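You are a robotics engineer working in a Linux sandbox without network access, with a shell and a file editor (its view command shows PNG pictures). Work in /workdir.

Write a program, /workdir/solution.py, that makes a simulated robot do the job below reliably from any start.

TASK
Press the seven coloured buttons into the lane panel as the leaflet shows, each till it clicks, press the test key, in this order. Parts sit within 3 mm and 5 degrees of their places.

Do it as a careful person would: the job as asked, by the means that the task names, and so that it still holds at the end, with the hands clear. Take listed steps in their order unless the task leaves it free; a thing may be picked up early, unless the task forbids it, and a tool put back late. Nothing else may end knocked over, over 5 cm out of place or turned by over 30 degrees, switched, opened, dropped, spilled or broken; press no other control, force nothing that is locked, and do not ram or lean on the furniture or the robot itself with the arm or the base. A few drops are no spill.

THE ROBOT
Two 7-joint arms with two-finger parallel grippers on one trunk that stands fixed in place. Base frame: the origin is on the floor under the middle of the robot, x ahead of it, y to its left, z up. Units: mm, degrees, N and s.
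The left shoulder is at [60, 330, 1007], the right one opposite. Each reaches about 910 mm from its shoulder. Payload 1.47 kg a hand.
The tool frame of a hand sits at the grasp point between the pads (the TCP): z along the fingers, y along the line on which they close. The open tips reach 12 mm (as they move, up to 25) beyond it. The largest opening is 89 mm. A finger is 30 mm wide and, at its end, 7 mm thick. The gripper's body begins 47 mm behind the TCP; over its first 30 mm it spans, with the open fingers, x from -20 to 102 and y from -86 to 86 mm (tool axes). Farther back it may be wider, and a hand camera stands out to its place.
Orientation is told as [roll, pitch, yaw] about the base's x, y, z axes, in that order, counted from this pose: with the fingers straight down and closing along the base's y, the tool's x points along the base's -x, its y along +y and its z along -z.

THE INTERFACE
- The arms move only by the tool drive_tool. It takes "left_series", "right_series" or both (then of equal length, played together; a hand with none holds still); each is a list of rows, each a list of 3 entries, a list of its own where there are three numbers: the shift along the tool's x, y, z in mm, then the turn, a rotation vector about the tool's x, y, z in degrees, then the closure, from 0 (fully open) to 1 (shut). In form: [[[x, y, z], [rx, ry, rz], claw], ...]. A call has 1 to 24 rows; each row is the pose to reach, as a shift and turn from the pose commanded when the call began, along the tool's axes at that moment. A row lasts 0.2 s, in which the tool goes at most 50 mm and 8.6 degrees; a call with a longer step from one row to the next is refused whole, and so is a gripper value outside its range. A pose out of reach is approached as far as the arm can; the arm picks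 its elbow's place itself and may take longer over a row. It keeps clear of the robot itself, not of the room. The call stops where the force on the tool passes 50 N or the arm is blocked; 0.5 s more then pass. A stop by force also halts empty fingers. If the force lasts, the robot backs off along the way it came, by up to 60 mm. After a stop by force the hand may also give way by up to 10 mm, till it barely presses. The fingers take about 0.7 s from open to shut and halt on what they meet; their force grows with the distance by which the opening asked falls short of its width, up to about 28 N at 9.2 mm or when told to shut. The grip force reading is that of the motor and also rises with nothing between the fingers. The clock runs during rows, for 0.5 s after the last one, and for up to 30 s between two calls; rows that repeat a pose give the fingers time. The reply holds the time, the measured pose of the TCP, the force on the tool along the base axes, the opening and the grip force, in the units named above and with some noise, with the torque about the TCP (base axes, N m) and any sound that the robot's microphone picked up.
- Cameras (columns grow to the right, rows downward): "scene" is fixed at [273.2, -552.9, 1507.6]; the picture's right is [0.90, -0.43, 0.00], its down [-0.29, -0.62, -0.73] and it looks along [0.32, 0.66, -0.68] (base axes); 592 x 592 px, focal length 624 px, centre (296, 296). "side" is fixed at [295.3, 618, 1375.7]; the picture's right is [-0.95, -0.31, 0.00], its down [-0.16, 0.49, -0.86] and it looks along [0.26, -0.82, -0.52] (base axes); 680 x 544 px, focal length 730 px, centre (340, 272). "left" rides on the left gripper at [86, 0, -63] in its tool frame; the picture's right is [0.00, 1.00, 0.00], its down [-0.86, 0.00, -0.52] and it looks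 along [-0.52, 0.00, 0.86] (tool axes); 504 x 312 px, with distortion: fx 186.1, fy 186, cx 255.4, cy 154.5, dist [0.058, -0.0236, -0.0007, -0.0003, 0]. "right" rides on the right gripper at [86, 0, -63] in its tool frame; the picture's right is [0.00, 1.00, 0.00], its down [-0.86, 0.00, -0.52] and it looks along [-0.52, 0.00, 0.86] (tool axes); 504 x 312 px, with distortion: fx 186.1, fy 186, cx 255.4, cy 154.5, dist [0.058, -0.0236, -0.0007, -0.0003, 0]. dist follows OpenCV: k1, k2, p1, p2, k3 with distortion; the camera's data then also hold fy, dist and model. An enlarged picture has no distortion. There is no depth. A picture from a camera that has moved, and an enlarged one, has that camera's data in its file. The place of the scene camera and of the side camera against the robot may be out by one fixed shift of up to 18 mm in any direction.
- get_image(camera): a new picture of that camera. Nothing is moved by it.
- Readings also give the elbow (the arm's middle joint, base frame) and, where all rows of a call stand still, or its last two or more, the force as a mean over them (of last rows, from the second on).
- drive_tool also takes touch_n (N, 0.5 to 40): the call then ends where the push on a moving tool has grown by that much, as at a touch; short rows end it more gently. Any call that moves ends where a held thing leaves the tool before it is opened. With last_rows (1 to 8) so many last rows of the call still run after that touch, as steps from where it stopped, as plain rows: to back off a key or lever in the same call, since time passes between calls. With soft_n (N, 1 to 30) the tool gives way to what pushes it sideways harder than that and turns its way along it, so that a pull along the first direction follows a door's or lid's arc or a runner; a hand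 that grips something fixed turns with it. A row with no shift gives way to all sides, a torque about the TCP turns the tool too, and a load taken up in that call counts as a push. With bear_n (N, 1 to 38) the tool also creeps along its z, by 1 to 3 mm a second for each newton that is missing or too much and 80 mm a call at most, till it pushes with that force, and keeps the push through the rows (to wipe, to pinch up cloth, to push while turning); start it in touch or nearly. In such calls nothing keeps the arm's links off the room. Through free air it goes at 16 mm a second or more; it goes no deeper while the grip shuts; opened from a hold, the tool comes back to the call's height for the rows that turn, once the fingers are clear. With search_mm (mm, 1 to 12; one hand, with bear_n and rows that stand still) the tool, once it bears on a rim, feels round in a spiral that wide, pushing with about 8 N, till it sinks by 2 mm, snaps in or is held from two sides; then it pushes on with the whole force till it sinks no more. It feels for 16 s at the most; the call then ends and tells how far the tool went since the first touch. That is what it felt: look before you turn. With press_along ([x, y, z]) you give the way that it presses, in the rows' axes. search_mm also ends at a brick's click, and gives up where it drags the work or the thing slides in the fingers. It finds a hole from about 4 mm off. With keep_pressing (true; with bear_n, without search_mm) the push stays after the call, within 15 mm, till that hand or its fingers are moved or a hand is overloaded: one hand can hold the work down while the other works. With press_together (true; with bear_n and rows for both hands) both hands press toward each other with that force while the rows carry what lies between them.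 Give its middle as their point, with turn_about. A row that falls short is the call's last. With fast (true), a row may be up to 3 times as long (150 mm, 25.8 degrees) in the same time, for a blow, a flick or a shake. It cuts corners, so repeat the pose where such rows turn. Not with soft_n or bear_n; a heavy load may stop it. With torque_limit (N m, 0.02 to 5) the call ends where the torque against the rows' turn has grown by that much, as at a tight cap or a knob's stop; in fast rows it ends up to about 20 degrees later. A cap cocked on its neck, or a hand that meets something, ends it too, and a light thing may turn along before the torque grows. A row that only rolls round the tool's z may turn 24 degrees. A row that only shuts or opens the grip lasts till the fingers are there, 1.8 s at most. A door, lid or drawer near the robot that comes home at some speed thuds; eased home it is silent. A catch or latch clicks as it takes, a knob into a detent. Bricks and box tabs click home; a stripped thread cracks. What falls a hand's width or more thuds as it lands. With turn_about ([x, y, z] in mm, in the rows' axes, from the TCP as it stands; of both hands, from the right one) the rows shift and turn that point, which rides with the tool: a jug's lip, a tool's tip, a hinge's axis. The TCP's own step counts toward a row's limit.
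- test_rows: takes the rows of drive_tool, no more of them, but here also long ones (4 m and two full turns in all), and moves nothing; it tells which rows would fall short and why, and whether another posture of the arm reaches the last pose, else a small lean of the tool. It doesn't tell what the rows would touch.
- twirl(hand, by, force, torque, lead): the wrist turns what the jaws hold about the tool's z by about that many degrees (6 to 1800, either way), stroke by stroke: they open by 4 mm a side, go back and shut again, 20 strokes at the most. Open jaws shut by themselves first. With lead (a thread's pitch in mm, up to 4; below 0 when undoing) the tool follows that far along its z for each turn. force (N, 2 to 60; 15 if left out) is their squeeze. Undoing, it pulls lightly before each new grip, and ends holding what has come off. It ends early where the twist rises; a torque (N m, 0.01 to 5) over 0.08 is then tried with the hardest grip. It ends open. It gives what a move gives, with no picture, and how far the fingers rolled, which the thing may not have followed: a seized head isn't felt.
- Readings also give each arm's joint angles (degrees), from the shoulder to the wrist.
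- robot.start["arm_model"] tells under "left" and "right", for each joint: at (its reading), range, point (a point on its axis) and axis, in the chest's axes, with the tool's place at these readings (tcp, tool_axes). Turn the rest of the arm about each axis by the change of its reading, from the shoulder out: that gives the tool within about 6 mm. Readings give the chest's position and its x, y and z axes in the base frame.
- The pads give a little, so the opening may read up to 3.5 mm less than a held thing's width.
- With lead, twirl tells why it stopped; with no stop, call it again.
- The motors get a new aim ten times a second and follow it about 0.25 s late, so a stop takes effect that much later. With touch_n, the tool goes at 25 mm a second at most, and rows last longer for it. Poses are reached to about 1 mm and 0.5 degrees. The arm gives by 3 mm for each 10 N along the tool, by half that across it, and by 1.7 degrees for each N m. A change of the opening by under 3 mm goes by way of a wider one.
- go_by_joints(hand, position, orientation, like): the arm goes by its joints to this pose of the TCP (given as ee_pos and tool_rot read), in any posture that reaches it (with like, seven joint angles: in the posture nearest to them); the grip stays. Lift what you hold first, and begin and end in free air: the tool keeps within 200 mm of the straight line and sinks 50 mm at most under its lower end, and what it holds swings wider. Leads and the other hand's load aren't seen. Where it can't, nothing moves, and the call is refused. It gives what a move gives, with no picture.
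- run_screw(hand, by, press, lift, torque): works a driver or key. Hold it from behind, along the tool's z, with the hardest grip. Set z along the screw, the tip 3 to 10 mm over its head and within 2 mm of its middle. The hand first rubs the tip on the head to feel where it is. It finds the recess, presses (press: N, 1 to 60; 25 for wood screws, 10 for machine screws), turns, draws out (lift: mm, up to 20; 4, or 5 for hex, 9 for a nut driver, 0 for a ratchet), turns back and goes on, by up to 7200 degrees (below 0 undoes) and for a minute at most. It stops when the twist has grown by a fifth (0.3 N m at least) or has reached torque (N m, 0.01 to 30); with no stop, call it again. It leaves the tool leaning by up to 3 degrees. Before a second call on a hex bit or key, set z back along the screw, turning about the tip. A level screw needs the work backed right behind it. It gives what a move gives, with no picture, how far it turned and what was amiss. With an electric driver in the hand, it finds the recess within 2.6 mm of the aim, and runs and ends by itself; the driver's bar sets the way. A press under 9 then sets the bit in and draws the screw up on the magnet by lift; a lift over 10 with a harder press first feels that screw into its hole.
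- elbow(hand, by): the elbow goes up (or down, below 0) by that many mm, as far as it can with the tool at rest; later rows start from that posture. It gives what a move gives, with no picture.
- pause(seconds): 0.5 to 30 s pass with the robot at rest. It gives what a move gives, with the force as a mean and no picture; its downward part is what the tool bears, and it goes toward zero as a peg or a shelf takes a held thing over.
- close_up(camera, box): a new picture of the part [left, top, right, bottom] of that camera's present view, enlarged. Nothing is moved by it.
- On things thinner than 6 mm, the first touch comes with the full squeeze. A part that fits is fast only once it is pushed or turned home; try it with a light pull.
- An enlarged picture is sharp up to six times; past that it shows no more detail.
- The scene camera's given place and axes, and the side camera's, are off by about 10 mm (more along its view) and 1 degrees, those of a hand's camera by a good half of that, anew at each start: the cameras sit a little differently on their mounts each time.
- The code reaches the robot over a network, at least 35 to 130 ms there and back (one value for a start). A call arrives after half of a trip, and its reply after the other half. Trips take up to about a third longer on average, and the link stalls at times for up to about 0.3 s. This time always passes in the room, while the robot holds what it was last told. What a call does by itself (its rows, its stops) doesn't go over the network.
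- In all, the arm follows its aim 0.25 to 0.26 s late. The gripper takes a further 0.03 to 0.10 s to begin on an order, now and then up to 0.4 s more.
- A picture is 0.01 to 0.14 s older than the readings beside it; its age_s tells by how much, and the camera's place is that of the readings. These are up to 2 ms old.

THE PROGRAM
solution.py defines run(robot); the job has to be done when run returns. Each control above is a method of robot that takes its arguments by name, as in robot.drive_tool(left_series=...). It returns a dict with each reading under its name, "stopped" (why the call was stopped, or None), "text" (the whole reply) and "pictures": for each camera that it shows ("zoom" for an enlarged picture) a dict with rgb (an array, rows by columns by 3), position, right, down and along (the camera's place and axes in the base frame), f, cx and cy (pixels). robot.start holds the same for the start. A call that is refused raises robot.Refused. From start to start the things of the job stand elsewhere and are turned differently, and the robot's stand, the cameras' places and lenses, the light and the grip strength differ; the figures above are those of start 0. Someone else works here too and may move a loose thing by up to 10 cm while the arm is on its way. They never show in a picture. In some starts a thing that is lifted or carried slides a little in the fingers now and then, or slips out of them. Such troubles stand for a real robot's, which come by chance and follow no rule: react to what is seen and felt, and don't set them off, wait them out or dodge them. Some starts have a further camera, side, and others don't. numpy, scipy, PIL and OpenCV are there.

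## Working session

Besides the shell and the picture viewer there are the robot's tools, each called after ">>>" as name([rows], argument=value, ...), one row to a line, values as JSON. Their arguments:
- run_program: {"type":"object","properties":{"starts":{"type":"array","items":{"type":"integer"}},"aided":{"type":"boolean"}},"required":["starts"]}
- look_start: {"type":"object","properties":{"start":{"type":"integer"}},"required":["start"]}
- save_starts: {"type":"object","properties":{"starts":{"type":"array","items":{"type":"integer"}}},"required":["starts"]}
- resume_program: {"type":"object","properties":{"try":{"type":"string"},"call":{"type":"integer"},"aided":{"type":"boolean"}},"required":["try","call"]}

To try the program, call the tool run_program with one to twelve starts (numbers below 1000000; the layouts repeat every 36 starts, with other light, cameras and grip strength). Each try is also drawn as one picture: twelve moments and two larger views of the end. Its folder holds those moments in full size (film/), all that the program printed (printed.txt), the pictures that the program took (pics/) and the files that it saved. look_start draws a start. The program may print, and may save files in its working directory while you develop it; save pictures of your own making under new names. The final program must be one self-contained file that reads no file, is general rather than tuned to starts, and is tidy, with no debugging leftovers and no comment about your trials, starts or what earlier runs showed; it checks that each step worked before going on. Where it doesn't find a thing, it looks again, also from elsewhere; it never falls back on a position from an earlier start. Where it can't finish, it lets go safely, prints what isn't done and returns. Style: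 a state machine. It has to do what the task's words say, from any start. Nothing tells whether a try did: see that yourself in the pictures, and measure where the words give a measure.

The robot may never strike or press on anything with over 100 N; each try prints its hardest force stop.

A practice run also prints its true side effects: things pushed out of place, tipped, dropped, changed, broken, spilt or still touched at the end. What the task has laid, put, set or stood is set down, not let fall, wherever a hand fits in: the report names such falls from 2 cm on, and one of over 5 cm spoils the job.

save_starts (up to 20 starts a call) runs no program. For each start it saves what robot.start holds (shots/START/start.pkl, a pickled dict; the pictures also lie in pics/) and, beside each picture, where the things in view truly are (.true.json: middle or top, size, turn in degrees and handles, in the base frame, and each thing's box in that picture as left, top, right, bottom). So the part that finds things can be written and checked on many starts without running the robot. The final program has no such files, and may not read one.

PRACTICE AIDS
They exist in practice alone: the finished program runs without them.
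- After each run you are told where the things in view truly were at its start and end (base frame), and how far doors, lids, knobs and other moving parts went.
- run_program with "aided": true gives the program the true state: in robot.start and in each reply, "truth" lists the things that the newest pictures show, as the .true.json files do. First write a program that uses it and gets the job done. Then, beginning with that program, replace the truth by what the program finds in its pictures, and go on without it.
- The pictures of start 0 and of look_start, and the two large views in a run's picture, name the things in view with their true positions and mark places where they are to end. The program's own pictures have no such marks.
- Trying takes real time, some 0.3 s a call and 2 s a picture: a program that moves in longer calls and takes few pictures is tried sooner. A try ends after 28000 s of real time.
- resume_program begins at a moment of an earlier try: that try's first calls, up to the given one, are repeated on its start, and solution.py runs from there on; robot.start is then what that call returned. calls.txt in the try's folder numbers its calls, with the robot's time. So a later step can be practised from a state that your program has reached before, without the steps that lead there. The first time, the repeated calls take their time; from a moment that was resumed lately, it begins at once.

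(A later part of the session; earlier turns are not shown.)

```bash
cd /workdir; python3 -c "
import pickle,numpy as np, json, glob
for s in range(36):
    th={}
    for f in glob.glob(f'shots/{s}/pics/*.true.json'):
        for t in json.load(open(f))['things']: th[t['name']]=t
    for n,t in th.items():
        t.pop('box',0)
        if ('lane button' in n and (t['tilt']!=0 or t['centre'][2]!=758)) or (s<36 and 'lane button' not in n and n!='test key' and t.get('yaw')!=-90): print(s,t)
"
```

```text
3 {'name': 'red lane button', 'centre': [663.0, -189.0, 752.0], 'size': [24.0, 24.0, 36.0], 'yaw': -138.0, 'tilt': 90, 'foot_top_z': [738.0, 766.0]}
4 {'name': 'divider plate', 'centre': [506.0, 420.0, 792.0], 'size': [237.0, 2.0, 80.0], 'yaw': 0.0, 'tilt': 178, 'foot_top_z': [752.0, 832.0]}
5 {'name': 'white lane button', 'centre': [601.0, -178.0, 763.0], 'size': [24.0, 24.0, 36.0], 'yaw': -2.0, 'tilt': 5, 'foot_top_z': [744.0, 782.0]}
5 {'name': 'button holder', 'centre': [492.0, -175.0, 752.0], 'size': [104.0, 200.0, 24.0], 'yaw': -93.0, 'tilt': 0, 'foot_top_z': [740.0, 764.0]}
8 {'name': 'blue lane button', 'centre': [741.0, -78.0, 752.0], 'size': [24.0, 24.0, 36.0], 'yaw': 97.0, 'tilt': 90, 'foot_top_z': [738.0, 766.0]}
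8 {'name': 'divider plate', 'centre': [556.0, 470.0, 792.0], 'size': [237.0, 2.0, 80.0], 'yaw': 0.0, 'tilt': 178, 'foot_top_z': [752.0, 832.0]}
11 {'name': 'blue lane button', 'centre': [564.0, 47.0, 758.0], 'size': [24.0, 24.0, 36.0], 'yaw': 171.0, 'tilt': 180, 'foot_top_z': [740.0, 776.0]}
13 {'name': 'divider plate', 'centre': [556.0, 520.0, 792.0], 'size': [237.0, 2.0, 80.0], 'yaw': 0.0, 'tilt': 178, 'foot_top_z': [752.0, 832.0]}
14 {'name': 'red lane button', 'centre': [421.0, -146.0, 764.0], 'size': [24.0, 24.0, 36.0], 'yaw': 163.0, 'tilt': 0, 'foot_top_z': [746.0, 782.0]}
14 {'name': 'divider plate', 'centre': [506.0, 528.0, 792.0], 'size': [237.0, 2.0, 80.0], 'yaw': 0.0, 'tilt': 2, 'foot_top_z': [752.0, 832.0]}
22 {'name': 'red lane button', 'centre': [531.0, 137.0, 759.0], 'size': [24.0, 24.0, 36.0], 'yaw': -71.0, 'tilt': 151, 'foot_top_z': [735.0, 783.0]}
25 {'name': 'divider plate', 'centre': [506.0, 406.0, 792.0], 'size': [237.0, 2.0, 80.0], 'yaw': 0.0, 'tilt': 178, 'foot_top_z': [752.0, 832.0]}
26 {'name': 'divider plate', 'centre': [506.0, 556.0, 792.0], 'size': [237.0, 2.0, 80.0], 'yaw': 0.0, 'tilt': 178, 'foot_top_z': [752.0, 832.0]}
33 {'name': 'orange lane button', 'centre': [471.0, -144.0, 764.0], 'size': [24.0, 24.0, 36.0], 'yaw': -90.0, 'tilt': 0, 'foot_top_z': [746.0, 782.0]}
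```

View /workdir/mine/scene_2.png

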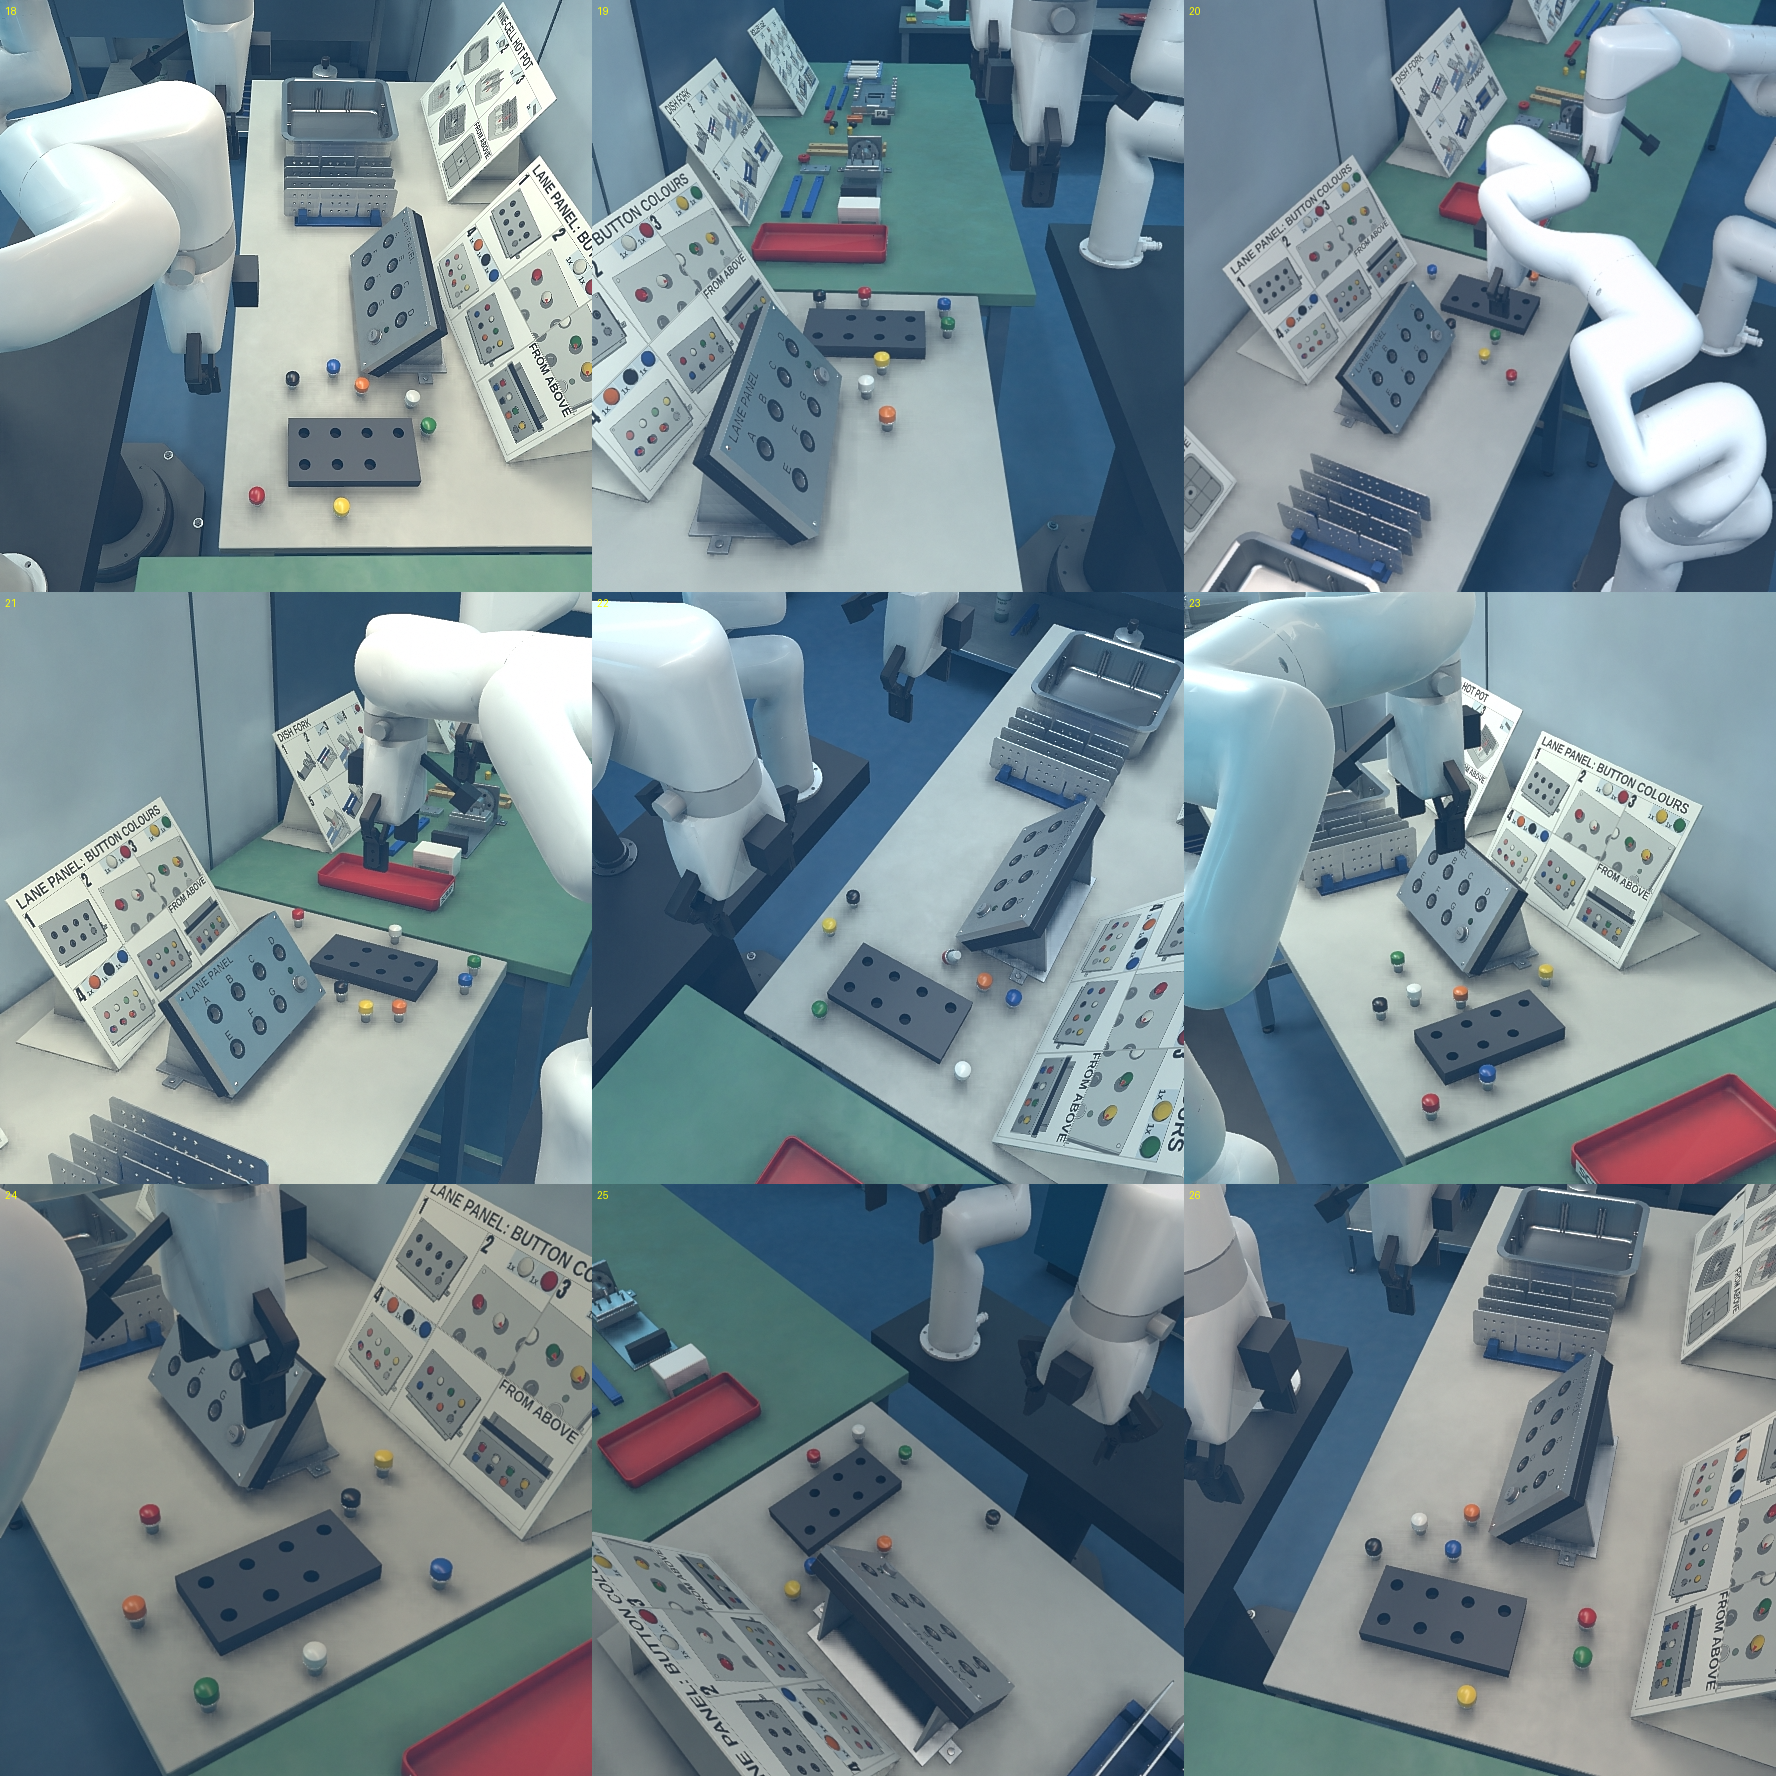

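View /workdir/mine/scene_3.png

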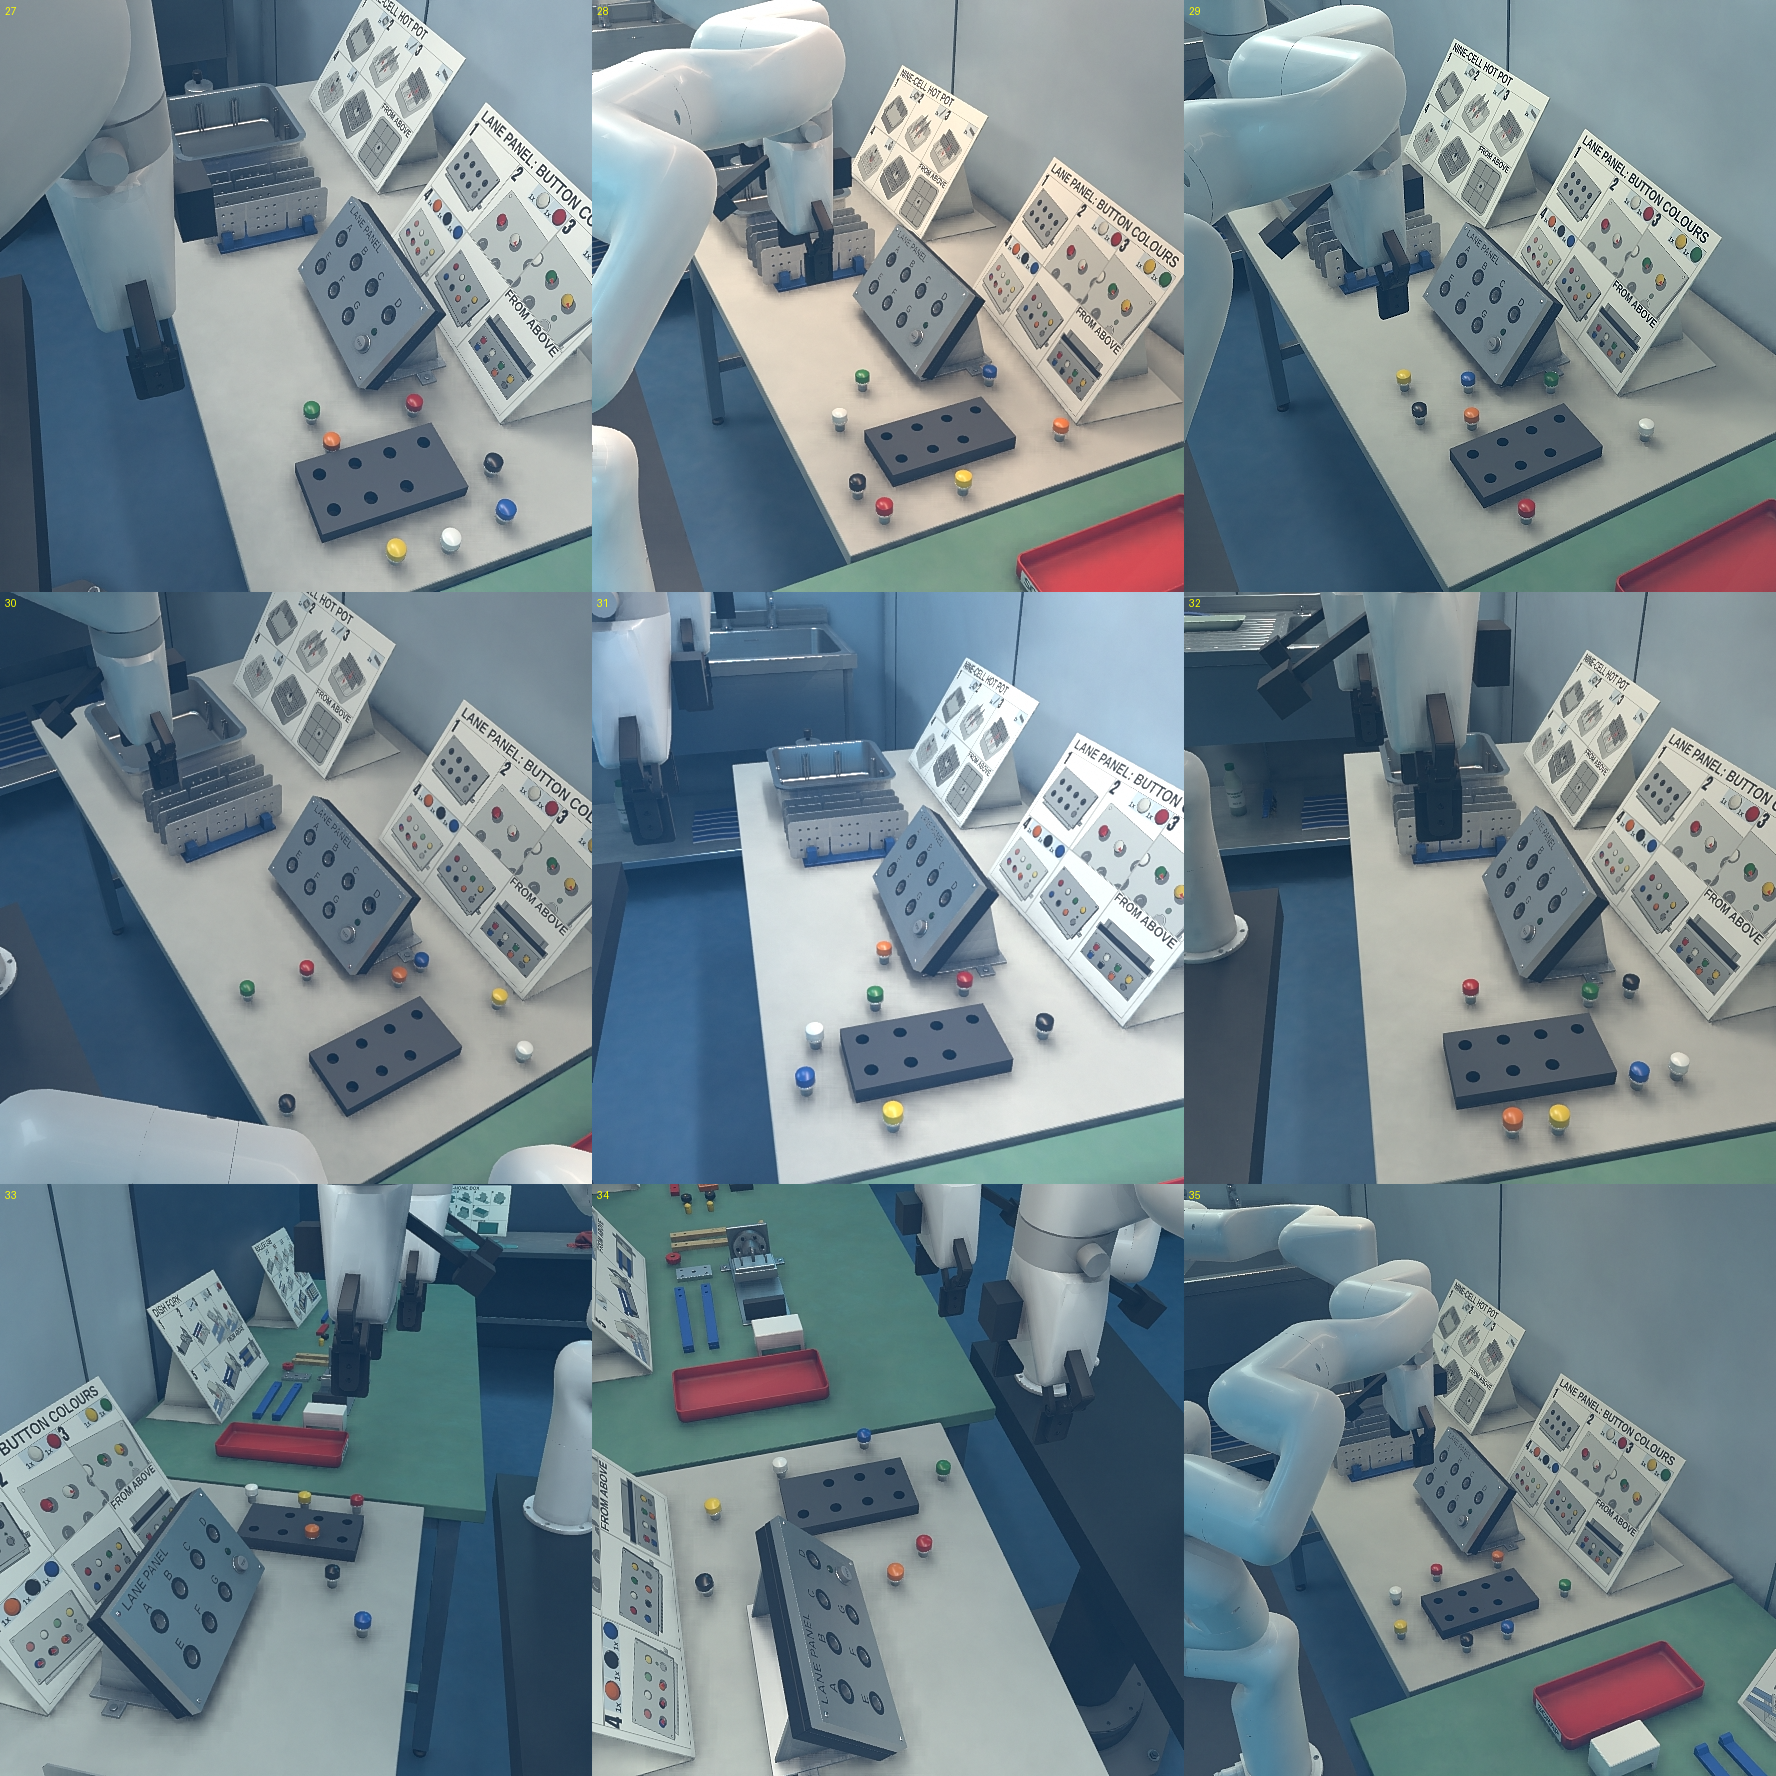

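```bash
cd /workdir; cat > mine/base.py <<'EOF'
import numpy as np, math, os, json, pickle
from scipy.spatial.transform import Rotation as Rot
R0=np.diag([-1.,1,-1])
def rpy2R(r): return Rot.from_euler('xyz',r,degrees=True).as_matrix()@R0
def R2rpy(R): return Rot.from_matrix(R@R0).as_euler('xyz',degrees=True)
class Arm:
    def __init__(s,robot,hand):
        s.robot=robot; s.hand=hand; r=robot.start
        s.p=np.array(r[hand+'_ee_pos'],float); s.R=rpy2R(r[hand+'_tool_rot']); s.claw=0.
    def rows(s,p,R,claw,step=40,ang=8):
        d=s.R.T@(np.array(p,float)-s.p); rv=Rot.from_matrix(s.R.T@R).as_rotvec(degrees=True)
        n=max(1,math.ceil(np.linalg.norm(d)/step),math.ceil(np.linalg.norm(rv)/ang))
        return [[(d*k/n).tolist(),(rv*k/n).tolist(),claw] for k in range(1,n+1)]
    def go(s,p,R=None,claw=None,step=40,ang=8,**kw):
        if R is None: R=s.R
        if claw is None: claw=s.claw
        s.claw=claw
        while True:
            rows=s.rows(p,R,claw,step,ang)
            part=rows[:24]
            r=s.robot.drive_tool(**{s.hand+'_series':part},**kw)
            s.p=s.p+s.R@np.array(part[-1][0]); s.R=s.R@Rot.from_rotvec(part[-1][1],degrees=True).as_matrix()
            if r['stopped']:
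                s.p=np.array(r[s.hand+'_ee_pos'],float); s.R=rpy2R(r[s.hand+'_tool_rot'])
                return r
            if len(rows)<=24: return r
def truth(r):
    return {t['name']:t for t in (r['truth'] if isinstance(r['truth'],list) else r['truth']['things'])}
EOF
cat mine/base.py > solution.py; cat >> solution.py <<'EOF'
def run(robot):
    print(os.getcwd(), os.listdir('.'), os.path.exists('/workdir/mine/base.py'))
    print(dir(robot))
    print(robot.start['truth'])
    T=truth(robot.start)
    key=np.array(T['test key']['handles'][0])
    a=Arm(robot,'right'); l=Arm(robot,'left')
    r=l.go([350,400,1150]); print(r['text'], list(r['pictures']))
    r=a.go([key[0]-100,key[1]-100,1050],rpy2R([0,0,0])); print(r['text'])
    r=a.go([key[0]-50,key[1]-100,1020],rpy2R([0,-45,0])); print(r['text'])
    r=robot.get_image(camera='right'); print(r['text'])
    r=robot.close_up(camera='right',box=[130,30,380,200]); print(r['text']); print({k:v for k,v in r['pictures']['zoom'].items() if k!='rgb'}, r['pictures']['zoom']['rgb'].shape)
    r=a.go([key[0]-90,key[1]+75,920],rpy2R([0,-30,0])); print(r['text'])
    r=robot.get_image(camera='right')
    r=robot.close_up(camera='right',box=[130,30,380,250])
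    r=robot.close_up(camera='side',box=[340,360,410,420])
    r=robot.close_up(camera='side',box=[0,100,250,380])
    r=robot.close_up(camera='scene',box=[400,120,592,460])
EOF
```

```text
(no output)
```

>>> run_program(starts=[0], aided=true)

```text
start 0: the program ran to its end; ended at 11 s after 11 calls; force stops 0; side effects: none; picture: runs/004_start0/film.png
truly, at the start (base frame, mm): red lane button middle [467.0, -83.0, 758.0], turned 100.0 degrees; white lane button middle [708.0, -250.0, 758.0], turned -29.0 degrees; green lane button middle [579.0, -275.0, 758.0], turned -25.0 degrees; yellow lane button middle [510.0, -250.0, 758.0], turned 103.0 degrees; blue lane button middle [458.0, -233.0, 758.0], turned -155.0 degrees; black lane button middle [534.0, 56.0, 758.0], turned 5.0 degrees; orange lane button middle [565.0, -73.0, 758.0], turned 105.0 degrees; test key middle [642.0, 10.0, 811.0], slid to -0.0 (shut 0.0, open 3.0)
truly, at the end (base frame, mm): red lane button middle [467.0, -83.0, 758.0], turned 100.0 degrees; white lane button middle [708.0, -250.0, 758.0], turned -29.0 degrees; green lane button middle [579.0, -275.0, 758.0], turned -25.0 degrees; yellow lane button middle [510.0, -250.0, 758.0], turned 103.0 degrees; blue lane button middle [458.0, -233.0, 758.0], turned -155.0 degrees; black lane button middle [534.0, 56.0, 758.0], turned 5.0 degrees; orange lane button middle [565.0, -73.0, 758.0], turned 105.0 degrees; test key middle [642.0, 10.0, 811.0], slid to -0.0 (shut 0.0, open 3.0); button holder middle [596.0, -170.0, 752.0], turned -90.0 degrees; divider plate middle [606.0, 370.0, 792.0], turned 0.0 degrees; divider plate middle [606.0, 406.0, 792.0], turned 0.0 degrees; leaflet middle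 [868.0, -76.0, 873.0], turned -93.0 degrees; divider plate middle [606.0, 442.0, 792.0], turned 0.0 degrees; plate holder middle [606.0, 425.0, 758.0], turned -90.0 degrees; divider plate middle [606.0, 478.0, 792.0], turned 0.0 degrees
truly, parts that move: test key slides from 0 (shut) to 3 (open) mm: -0 at the start, -0 to -0 on the way, -0 at the end
.6, 400.2, 1149.7]
left_tool_rot: [0.1, 0.0, 0.0]
left_force: [0.4, 0.3, -0.5]
left_ft_torque: [0.0, -0.02, -0.02]
left_finger_gap: 88.8
left_grip_force: 0.1
left_joint angles: [37.8, -40.3, -30.0, 114.8, -19.4, 100.9, -169.7]
left_elbow: [-47.5, 445.1, 1259.8]
right_ee_pos: [536.2, -90.4, 1050.7]
right_tool_rot: [0.0, 0.0, 0.0]
right_force: [-0.4, -0.2, 0.2]
right_ft_torque: [0.0, 0.01, 0.01]
right_finger_gap: 89.0
right_grip_force: 0.1
right_joint angles: [64.1, 14.1, -43.3, 89.9, 9.8, 79.9, -160.1]
right_elbow: [142.2, -248.3, 1280.1]
right joints allow a turn about the tool's z of: [360.0, -10.0]
chest position: [-0.2, -0.0, 1006.9]
chest axes: [[1.0, 0.0, 0.0], [0.0, 1.0, 0.0], [0.0, 0.0, 1.0]]
t: 8.0
left_ee_pos: [350.5, 400.2, 1149.7]
left_tool_rot: [0.1, 0.0, 0.0]
left_force: [-0.7, 0.1, 0.3]
left_ft_torque: [0.01, -0.01, 0.02]
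left_finger_gap: 88.8
left_grip_force: 0.0
left_joint angles: [37.8, -40.3, -30.0, 114.8, -19.4, 100.9, -169.7]
left_elbow: [-47.5, 445.1, 1259.8]
right_ee_pos: [587.8, -90.7, 1020.1]
right_tool_rot: [0.0, -45.1, -0.3]
right_force: [-0.5, 0.2, 0.1]
right_ft_torque: [-0.01, 0.02, 0.0]
right_finger_gap: 89.0
right_grip_force: 0.0
right_joint angles: [68.4, -1.5, -41.3, 124.6, -54.9, 24.3, -108.4]
right_elbow: [106.3, -316.1, 1300.5]
right joints allow a turn about the tool's z of: [280.0, -60.0]
chest position: [-0.2, -0.0, 1006.9]
chest axes: [[1.0, 0.0, 0.0], [0.0, 1.0, 0.0], [0.0, 0.0, 1.0]]
taken
1.87 times; it has an f, cx and cy of its own
{'position': array([ 482.3,  -90.7, 1003.3]), 'right': array([4.1e-03, 1.0e+00, 2.0e-04]), 'down': array([ 0.2373, -0.0012,  0.9715]), 'along': array([ 0.9714, -0.0039, -0.2373]), 'f': 347.8, 'cx': 252.5, 'cy': 227.7, 'age_s': 0.028} (313, 504, 3)
t: 10.3
left_ee_pos: [350.3, 400.5, 1149.5]
left_tool_rot: [0.1, 0.0, 0.1]
left_force: [0.3, -0.1, 1.4]
left_ft_torque: [0.0, -0.02, 0.01]
left_finger_gap: 88.8
left_grip_force: 0.1
left_joint angles: [37.8, -40.3, -30.0, 114.8, -19.4, 100.9, -169.7]
left_elbow: [-47.5, 445.1, 1259.8]
right_ee_pos: [546.9, 85.4, 920.5]
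right_tool_rot: [0.0, -29.8, -0.1]
right_force: [0.1, -0.2, -0.9]
right_ft_torque: [-0.03, 0.0, 0.03]
right_finger_gap: 89.0
right_grip_force: 0.0
right_joint angles: [69.9, 24.8, -28.1, 104.2, -17.7, 33.6, -120.7]
right_elbow: [138.8, -184.1, 1253.1]
right joints allow a turn about the tool's z of: [340.0, -60.0]
chest position: [-0.3, -0.0, 1006.9]
chest axes: [[1.0, 0.0001, 0.0001], [-0.0001, 1.0, 0.0], [-0.0001, 0.0, 1.0]]
```

```bash
cd /workdir; ls -R runs/004_start0; head -c 2500 runs/004_start0/printed.txt; cat runs/004_start0/calls.txt
```

```text
runs/004_start0:
calls.txt
film
film.png
pics
printed.txt
solution.py

runs/004_start0/film:
00_0s.png
01_0s.png
02_5s.png
03_5s.png
04_5s.png
05_5s.png
06_10s.png
07_10s.png
08_10s.png
09_10s.png
10_11s.png
11_11s.png

runs/004_start0/pics:
000_left.json
000_left.png
000_right.json
000_right.png
000_scene.json
000_scene.png
000_side.json
000_side.png
005_right.json
005_right.png
006_zoom.json
006_zoom.png
008_right.json
008_right.png
010_zoom.json
010_zoom.png
011_zoom.json
011_zoom.png
012_zoom.json
012_zoom.png
013_zoom.json
013_zoom.png
/workdir/runs/004_start0 ['.link', 'solution.py', 'printed.txt', 'pics'] True
['Refused', '__class__', '__delattr__', '__dict__', '__dir__', '__doc__', '__eq__', '__firstlineno__', '__format__', '__ge__', '__getattr__', '__getattribute__', '__getstate__', '__gt__', '__hash__', '__init__', '__init_subclass__', '__le__', '__lt__', '__module__', '__ne__', '__new__', '__reduce__', '__reduce_ex__', '__repr__', '__setattr__', '__sizeof__', '__static_attributes__', '__str__', '__subclasshook__', '__weakref__', '_answer', '_n', 'start']
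[{'name': 'red lane button', 'centre': [467.0, -83.0, 758.0], 'size': [24.0, 24.0, 36.0], 'yaw': 100.0, 'tilt': 0, 'foot_top_z': [740.0, 776.0]}, {'name': 'white lane button', 'centre': [708.0, -250.0, 758.0], 'size': [24.0, 24.0, 36.0], 'yaw': -29.0, 'tilt': 0, 'foot_top_z': [740.0, 776.0]}, {'name': 'green lane button', 'centre': [579.0, -275.0, 758.0], 'size': [24.0, 24.0, 36.0], 'yaw': -25.0, 'tilt': 0, 'foot_top_z': [740.0, 776.0]}, {'name': 'yellow lane button', 'centre': [510.0, -250.0, 758.0], 'size': [24.0, 24.0, 36.0], 'yaw': 103.0, 'tilt': 0, 'foot_top_z': [740.0, 776.0]}, {'name': 'blue lane button', 'centre': [458.0, -233.0, 758.0], 'size': [24.0, 24.0, 36.0], 'yaw': -155.0, 'tilt': 0, 'foot_top_z': [740.0, 776.0]}, {'name': 'black lane button', 'centre': [534.0, 56.0, 758.0], 'size': [24.0, 24.0, 36.0], 'yaw': 5.0, 'tilt': 0, 'foot_top_z': [740.0, 776.0]}, {'name': 'orange lane button', 'centre': [565.0, -73.0, 758.0], 'size': [24.0, 24.0, 36.0], 'yaw': 105.0, 'tilt': 0, 'foot_top_z': [740.0, 776.0]}, {'name': 'test key', 'centre': [642.0, 10.0, 811.0], 'handles': [[638.0, 10.0, 814.0]], 'moves': 'slides', 'axis': [0.82, 0.0, -0.57], 'now': -0.0, 'shut_open': [0.0, 3.0]}]
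t: 2.5
left_ee_pos: [350.7, 399.8, 1149.8]
left_tool_rot: [-0.1, 0.0, 0.0]
left_force: [-0.2, -1.1, -1.1]
left_ft_torque: [0.06, 0.04, 0.03]
left_finger_gap: 88.8
left_grip_force: 0.0
left_joint angles: [37.9, -40.4, -30.1, 114.8, -19.3, 100.9, -169.8]
left_elbow: [-47.5, 445.1, 1259.8]
right_ee_pos: [348.6, -178.6, 1175.2]
right_tool_rot: [0.0, 0.0, 0.0]
right_force: [0.0, 0.3, 0.1]
right_ft_torque: [0.01, 0.05, 0.01]
right_finger_gap: 89.0
right_grip_force: 0.1
right_joint angles: [69.9, -30.1, -27.3, 106.2, -13.5, 100.7, -136.8]
right_elbow: [46.6, -435.6, 1282.6]
left joints allow a turn about the tool's z of: [70.0, -360.0]
chest position: [-0.2, -0.2, 1006.9]
chest axes: [[1.0, 0.0, 0.0], [0.0, 1.0, 0.0002], [0.0, -0.0002, 1.0]] []
t: 5.2
left_1 2.5 s drive_tool
2 5.2 s drive_tool
3 8.0 s drive_tool
4 8.1 s get_image
5 8.2 s close_up
6 10.3 s drive_tool
7 10.4 s get_image
8 10.6 s close_up
9 10.7 s close_up
10 10.8 s close_up
11 11.0 s close_up
```

View /workdir/runs/004_start0/pics/006_zoom.png

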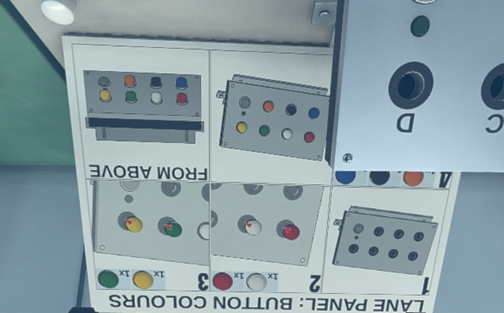

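View /workdir/runs/004_start0/pics/008_right.png

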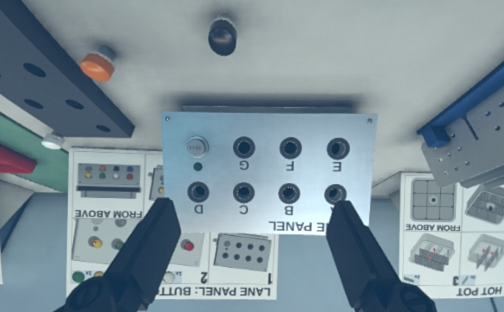

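View /workdir/runs/004_start0/pics/010_zoom.png

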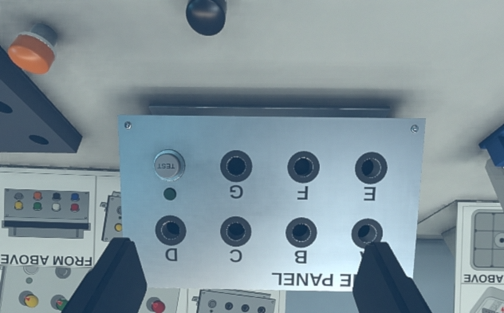

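View /workdir/runs/004_start0/pics/011_zoom.png

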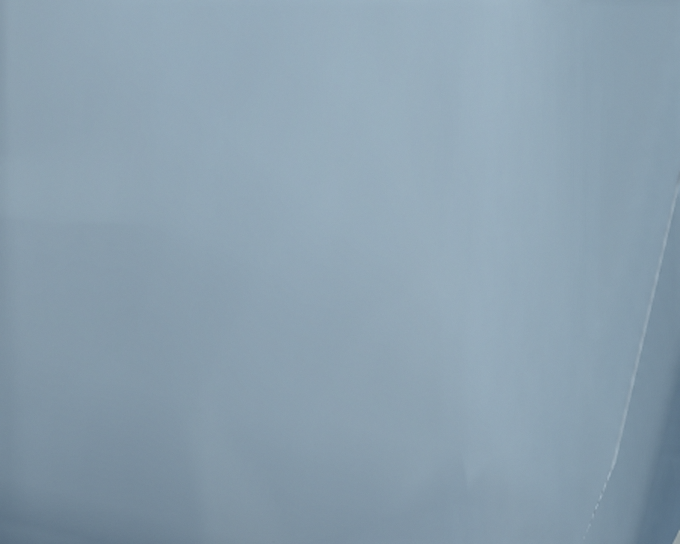

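View /workdir/runs/004_start0/pics/013_zoom.png

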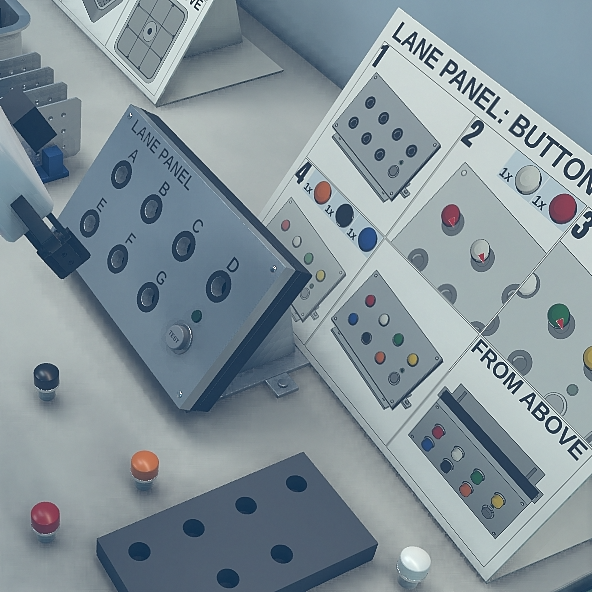

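View /workdir/runs/004_start0/film.png

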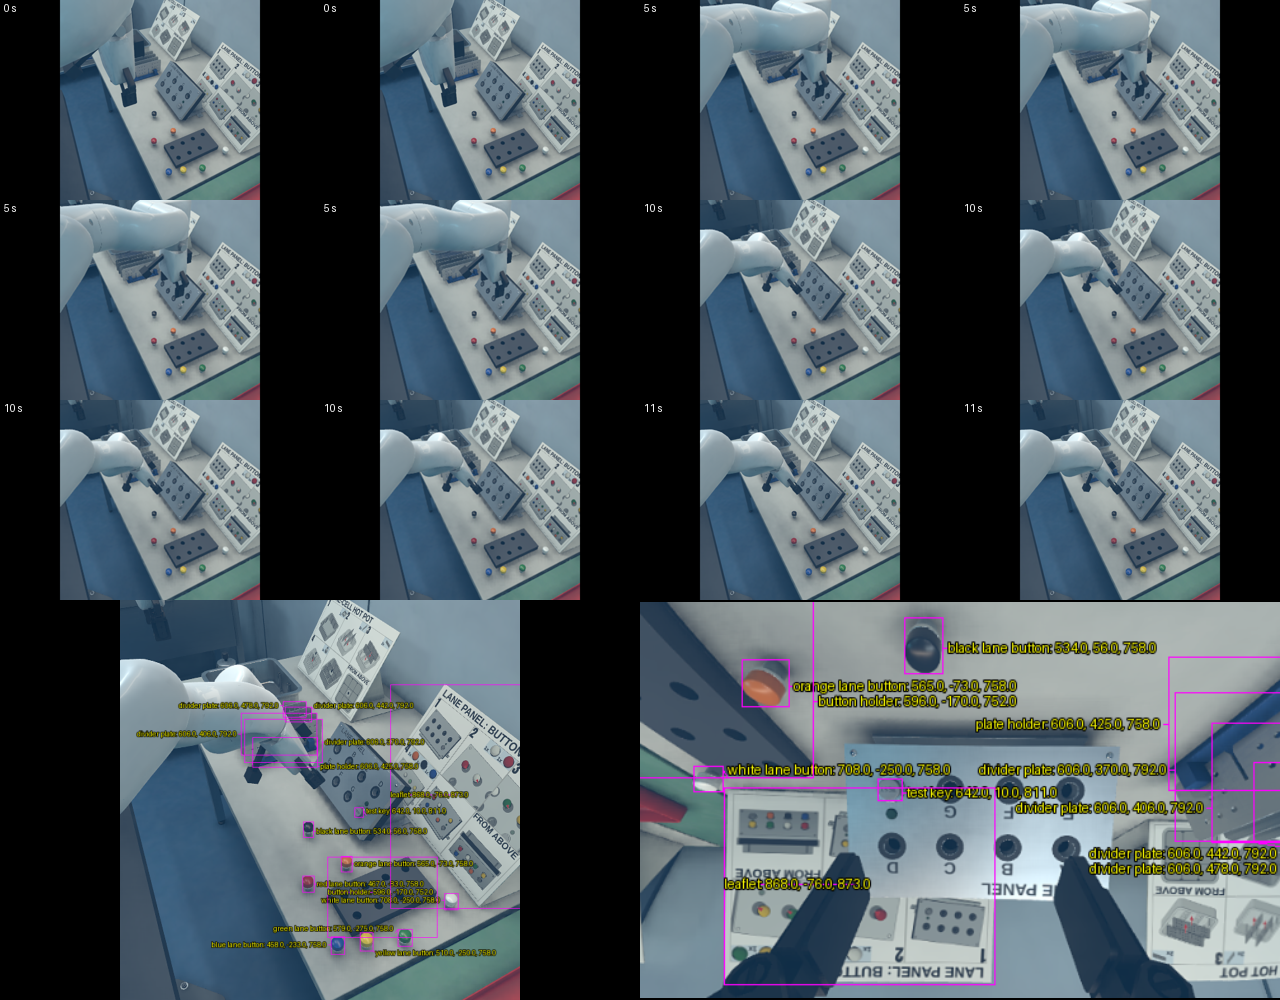

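```bash
cd /workdir; cat mine/base.py > solution.py; cat >> solution.py <<'EOF'
def proj(pic,P):
    d=np.array(P,float)-pic['position']; z=d@pic['along']
    return np.array([pic['cx']+pic['f']*(d@pic['right'])/z, pic['cy']+pic['f']*(d@pic['down'])/z])
def run(robot):
    T=truth(robot.start)
    key=np.array(T['test key']['handles'][0])
    a=Arm(robot,'right'); l=Arm(robot,'left')
    S=robot.start['pictures']['scene']; D=robot.start['pictures']['side']
    for n in ['red','black']:
        u=proj(S,T[n+' lane button']['centre'])
        robot.close_up(camera='scene',box=[int(u[0]-45),int(u[1]-45),int(u[0]+45),int(u[1]+45)])
    u=proj(D,T['red lane button']['centre'])
    robot.close_up(camera='side',box=[int(u[0]-45),int(u[1]-45),int(u[0]+45),int(u[1]+45)])
    r=l.go([350,400,1150])
    r=a.go([480,140,1000],rpy2R([0,0,0]))
    for claw in [0,.2,.4,.5,.6,.7,.75,.8,.9,1]:
        a.go([480,140,780],claw=claw)
        r=robot.drive_tool(right_series=[[[0,0,0],[0,0,0],claw]])
        r=a.go([480,140,745],step=2,touch_n=2)
        r2=robot.pause(seconds=0.5)
        print(claw,r['right_finger_gap'],r['right_ee_pos'],r['stopped'],r['right_force'],r2['right_ee_pos'],r2['right_force'])
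        if claw in (0,.7,1):
            u=proj(S,[480,140,800])
            robot.close_up(camera='scene',box=[int(u[0]-70),int(u[1]-80),int(u[0]+70),int(u[1]+60)])
            robot.get_image(camera='right')
    a.go([480,140,850],claw=.5)
    b=np.array(T['red lane button']['centre'])
    a.go([b[0],b[1],850])
    a.go([b[0],b[1],810])
    robot.get_image(camera='right')
    a.go([b[0],b[1],787],step=10)
    robot.get_image(camera='right')
    r=robot.drive_tool(right_series=[[[0,0,0],[0,0,0],1]]); a.claw=1; print(r['text'])
    r=a.go([b[0],b[1],850],step=15); print(r['text'])
    robot.get_image(camera='right')
    robot.close_up(camera='right',box=[205,130,305,220])
    r=a.go([500,-150,1000],rpy2R([0,-55,0])); print(r['text'])
    u=proj(S,a.p+a.R[:,2]*10)
    robot.close_up(camera='scene',box=[int(u[0]-50),int(u[1]-50),int(u[0]+50),int(u[1]+50)])
    r=a.go([500,-150,1000],rpy2R([0,-55,0])@Rot.from_rotvec([0,0,90],degrees=True).as_matrix()); print(r['text'])
    robot.close_up(camera='scene',box=[int(u[0]-50),int(u[1]-50),int(u[0]+50),int(u[1]+50)])
    robot.get_image(camera='scene')
EOF
```

```text
(no output)
```

>>> run_program(starts=[0], aided=true)

```text
start 0: the program ran to its end; ended at 83 s after 66 calls; force stops 0; side effects: lp red is still touched; picture: runs/005_start0/film.png
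truly, at the start (base frame, mm): red lane button middle [467.0, -83.0, 758.0], turned 100.0 degrees; white lane button middle [708.0, -250.0, 758.0], turned -29.0 degrees; green lane button middle [579.0, -275.0, 758.0], turned -25.0 degrees; yellow lane button middle [510.0, -250.0, 758.0], turned 103.0 degrees; blue lane button middle [458.0, -233.0, 758.0], turned -155.0 degrees; black lane button middle [534.0, 56.0, 758.0], turned 5.0 degrees; orange lane button middle [565.0, -73.0, 758.0], turned 105.0 degrees; test key middle [642.0, 10.0, 811.0], slid to -0.0 (shut 0.0, open 3.0)
truly, at the end (base frame, mm): red lane button middle [523.0, -150.0, 983.0], turned 17.0 degrees; white lane button middle [708.0, -250.0, 758.0], turned -29.0 degrees; green lane button middle [579.0, -275.0, 758.0], turned -25.0 degrees; yellow lane button middle [510.0, -250.0, 758.0], turned 103.0 degrees; blue lane button middle [458.0, -233.0, 758.0], turned -155.0 degrees; black lane button middle [534.0, 56.0, 758.0], turned 5.0 degrees; orange lane button middle [565.0, -73.0, 758.0], turned 105.0 degrees; test key middle [642.0, 10.0, 811.0], slid to -0.0 (shut 0.0, open 3.0); button holder middle [596.0, -170.0, 752.0], turned -90.0 degrees; leaflet middle [868.0, -76.0, 873.0], turned -93.0 degrees; divider plate middle [606.0, 406.0, 792.0], turned 0.0 degrees; divider plate middle [606.0, 370.0, 792.0], turned 0.0 degrees; divider plate middle [606.0, 442.0, 792.0], turned 0.0 degrees; divider plate middle [606.0, 478.0, 792.0], turned 0.0 degrees
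truly, parts that move: test key slides from 0 (shut) to 3 (open) mm: -0 at the start, -0 to -0 on the way, -0 at the end
orce: 27.9
right_joint angles: [55.8, 19.6, -24.5, 126.9, 13.7, 36.0, -158.7]
right_elbow: [159.0, -224.4, 1266.3]
right joints allow a turn about the tool's z of: [360.0, -20.0]
chest position: [-0.2, -0.0, 1006.9]
chest axes: [[1.0, 0.0, 0.0], [0.0, 1.0, 0.0], [0.0, 0.0, 1.0]]
t: 77.1
left_ee_pos: [350.1, 399.9, 1150.5]
left_tool_rot: [0.1, 0.0, 0.0]
left_force: [-0.7, 0.1, 0.2]
left_ft_torque: [-0.05, 0.0, 0.0]
left_finger_gap: 88.8
left_grip_force: 0.2
left_joint angles: [37.8, -40.3, -29.9, 114.7, -19.3, 101.0, -169.7]
left_elbow: [-45.7, 445.6, 1261.5]
right_ee_pos: [466.0, -83.2, 849.3]
right_tool_rot: [0.0, 0.0, 0.1]
right_force: [0.2, 0.2, -0.5]
right_ft_torque: [-0.04, 0.04, -0.03]
right_finger_gap: 23.6
right_grip_force: 28.0
right_joint angles: [56.9, 11.4, -26.2, 125.2, 7.1, 44.8, -154.0]
right_elbow: [133.2, -254.7, 1284.6]
right joints allow a turn about the tool's z of: [360.0, -20.0]
chest position: [-0.2, -0.0, 1006.9]
chest axes: [[1.0, 0.0, 0.0], [0.0, 1.0, 0.0], [0.0, 0.0, 1.0]]
t: 79.4
left_ee_pos: [350.1, 399.9, 1150.5]
left_tool_rot: [0.1, 0.0, 0.0]
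left_force: [0.2, 0.4, 0.1]
left_ft_torque: [-0.01, -0.01, 0.01]
left_finger_gap: 88.8
left_grip_force: 0.1
left_joint angles: [37.8, -40.3, -29.9, 114.7, -19.3, 101.0, -169.7]
left_elbow: [-45.7, 445.6, 1261.5]
right_ee_pos: [498.8, -150.7, 999.2]
right_tool_rot: [0.6, -55.2, -0.7]
right_force: [-1.0, -0.5, 0.1]
right_ft_torque: [0.0, -0.03, 0.0]
right_finger_gap: 23.6
right_grip_force: 27.8
right_joint angles: [45.3, -21.5, -19.4, 147.4, -93.0, 26.2, -76.1]
right_elbow: [28.9, -386.3, 1299.2]
right joints allow a turn about the tool's z of: [250.0, -90.0]
chest position: [-0.2, -0.0, 1006.9]
chest axes: [[1.0, 0.0, 0.0], [0.0, 1.0, 0.0], [0.0, 0.0, 1.0]]
t: 82.6
left_ee_pos: [350.1, 400.0, 1150.5]
left_tool_rot: [0.1, 0.0, 0.0]
left_force: [0.1, 1.0, 0.6]
left_ft_torque: [0.01, 0.0, 0.01]
left_finger_gap: 88.8
left_grip_force: 0.0
left_joint angles: [37.8, -40.3, -29.9, 114.7, -19.3, 101.0, -169.7]
left_elbow: [-45.7, 445.6, 1261.5]
right_ee_pos: [498.7, -149.8, 999.2]
right_tool_rot: [55.4, 0.1, -90.3]
right_force: [-0.1, 0.6, -0.5]
right_ft_torque: [0.01, 0.04, -0.03]
right_finger_gap: 23.6
right_grip_force: 27.5
right_joint angles: [46.4, -21.6, -20.2, 147.3, -93.3, 27.0, 14.1]
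right_elbow: [29.5, -384.9, 1297.9]
right joints allow a turn about the tool's z of: [160.0, -180.0]
chest position: [-0.2, 0.1, 1006.9]
chest axes: [[1.0, 0.0, 0.0], [0.0, 1.0, -0.0001], [0.0, 0.0001, 1.0]]
```

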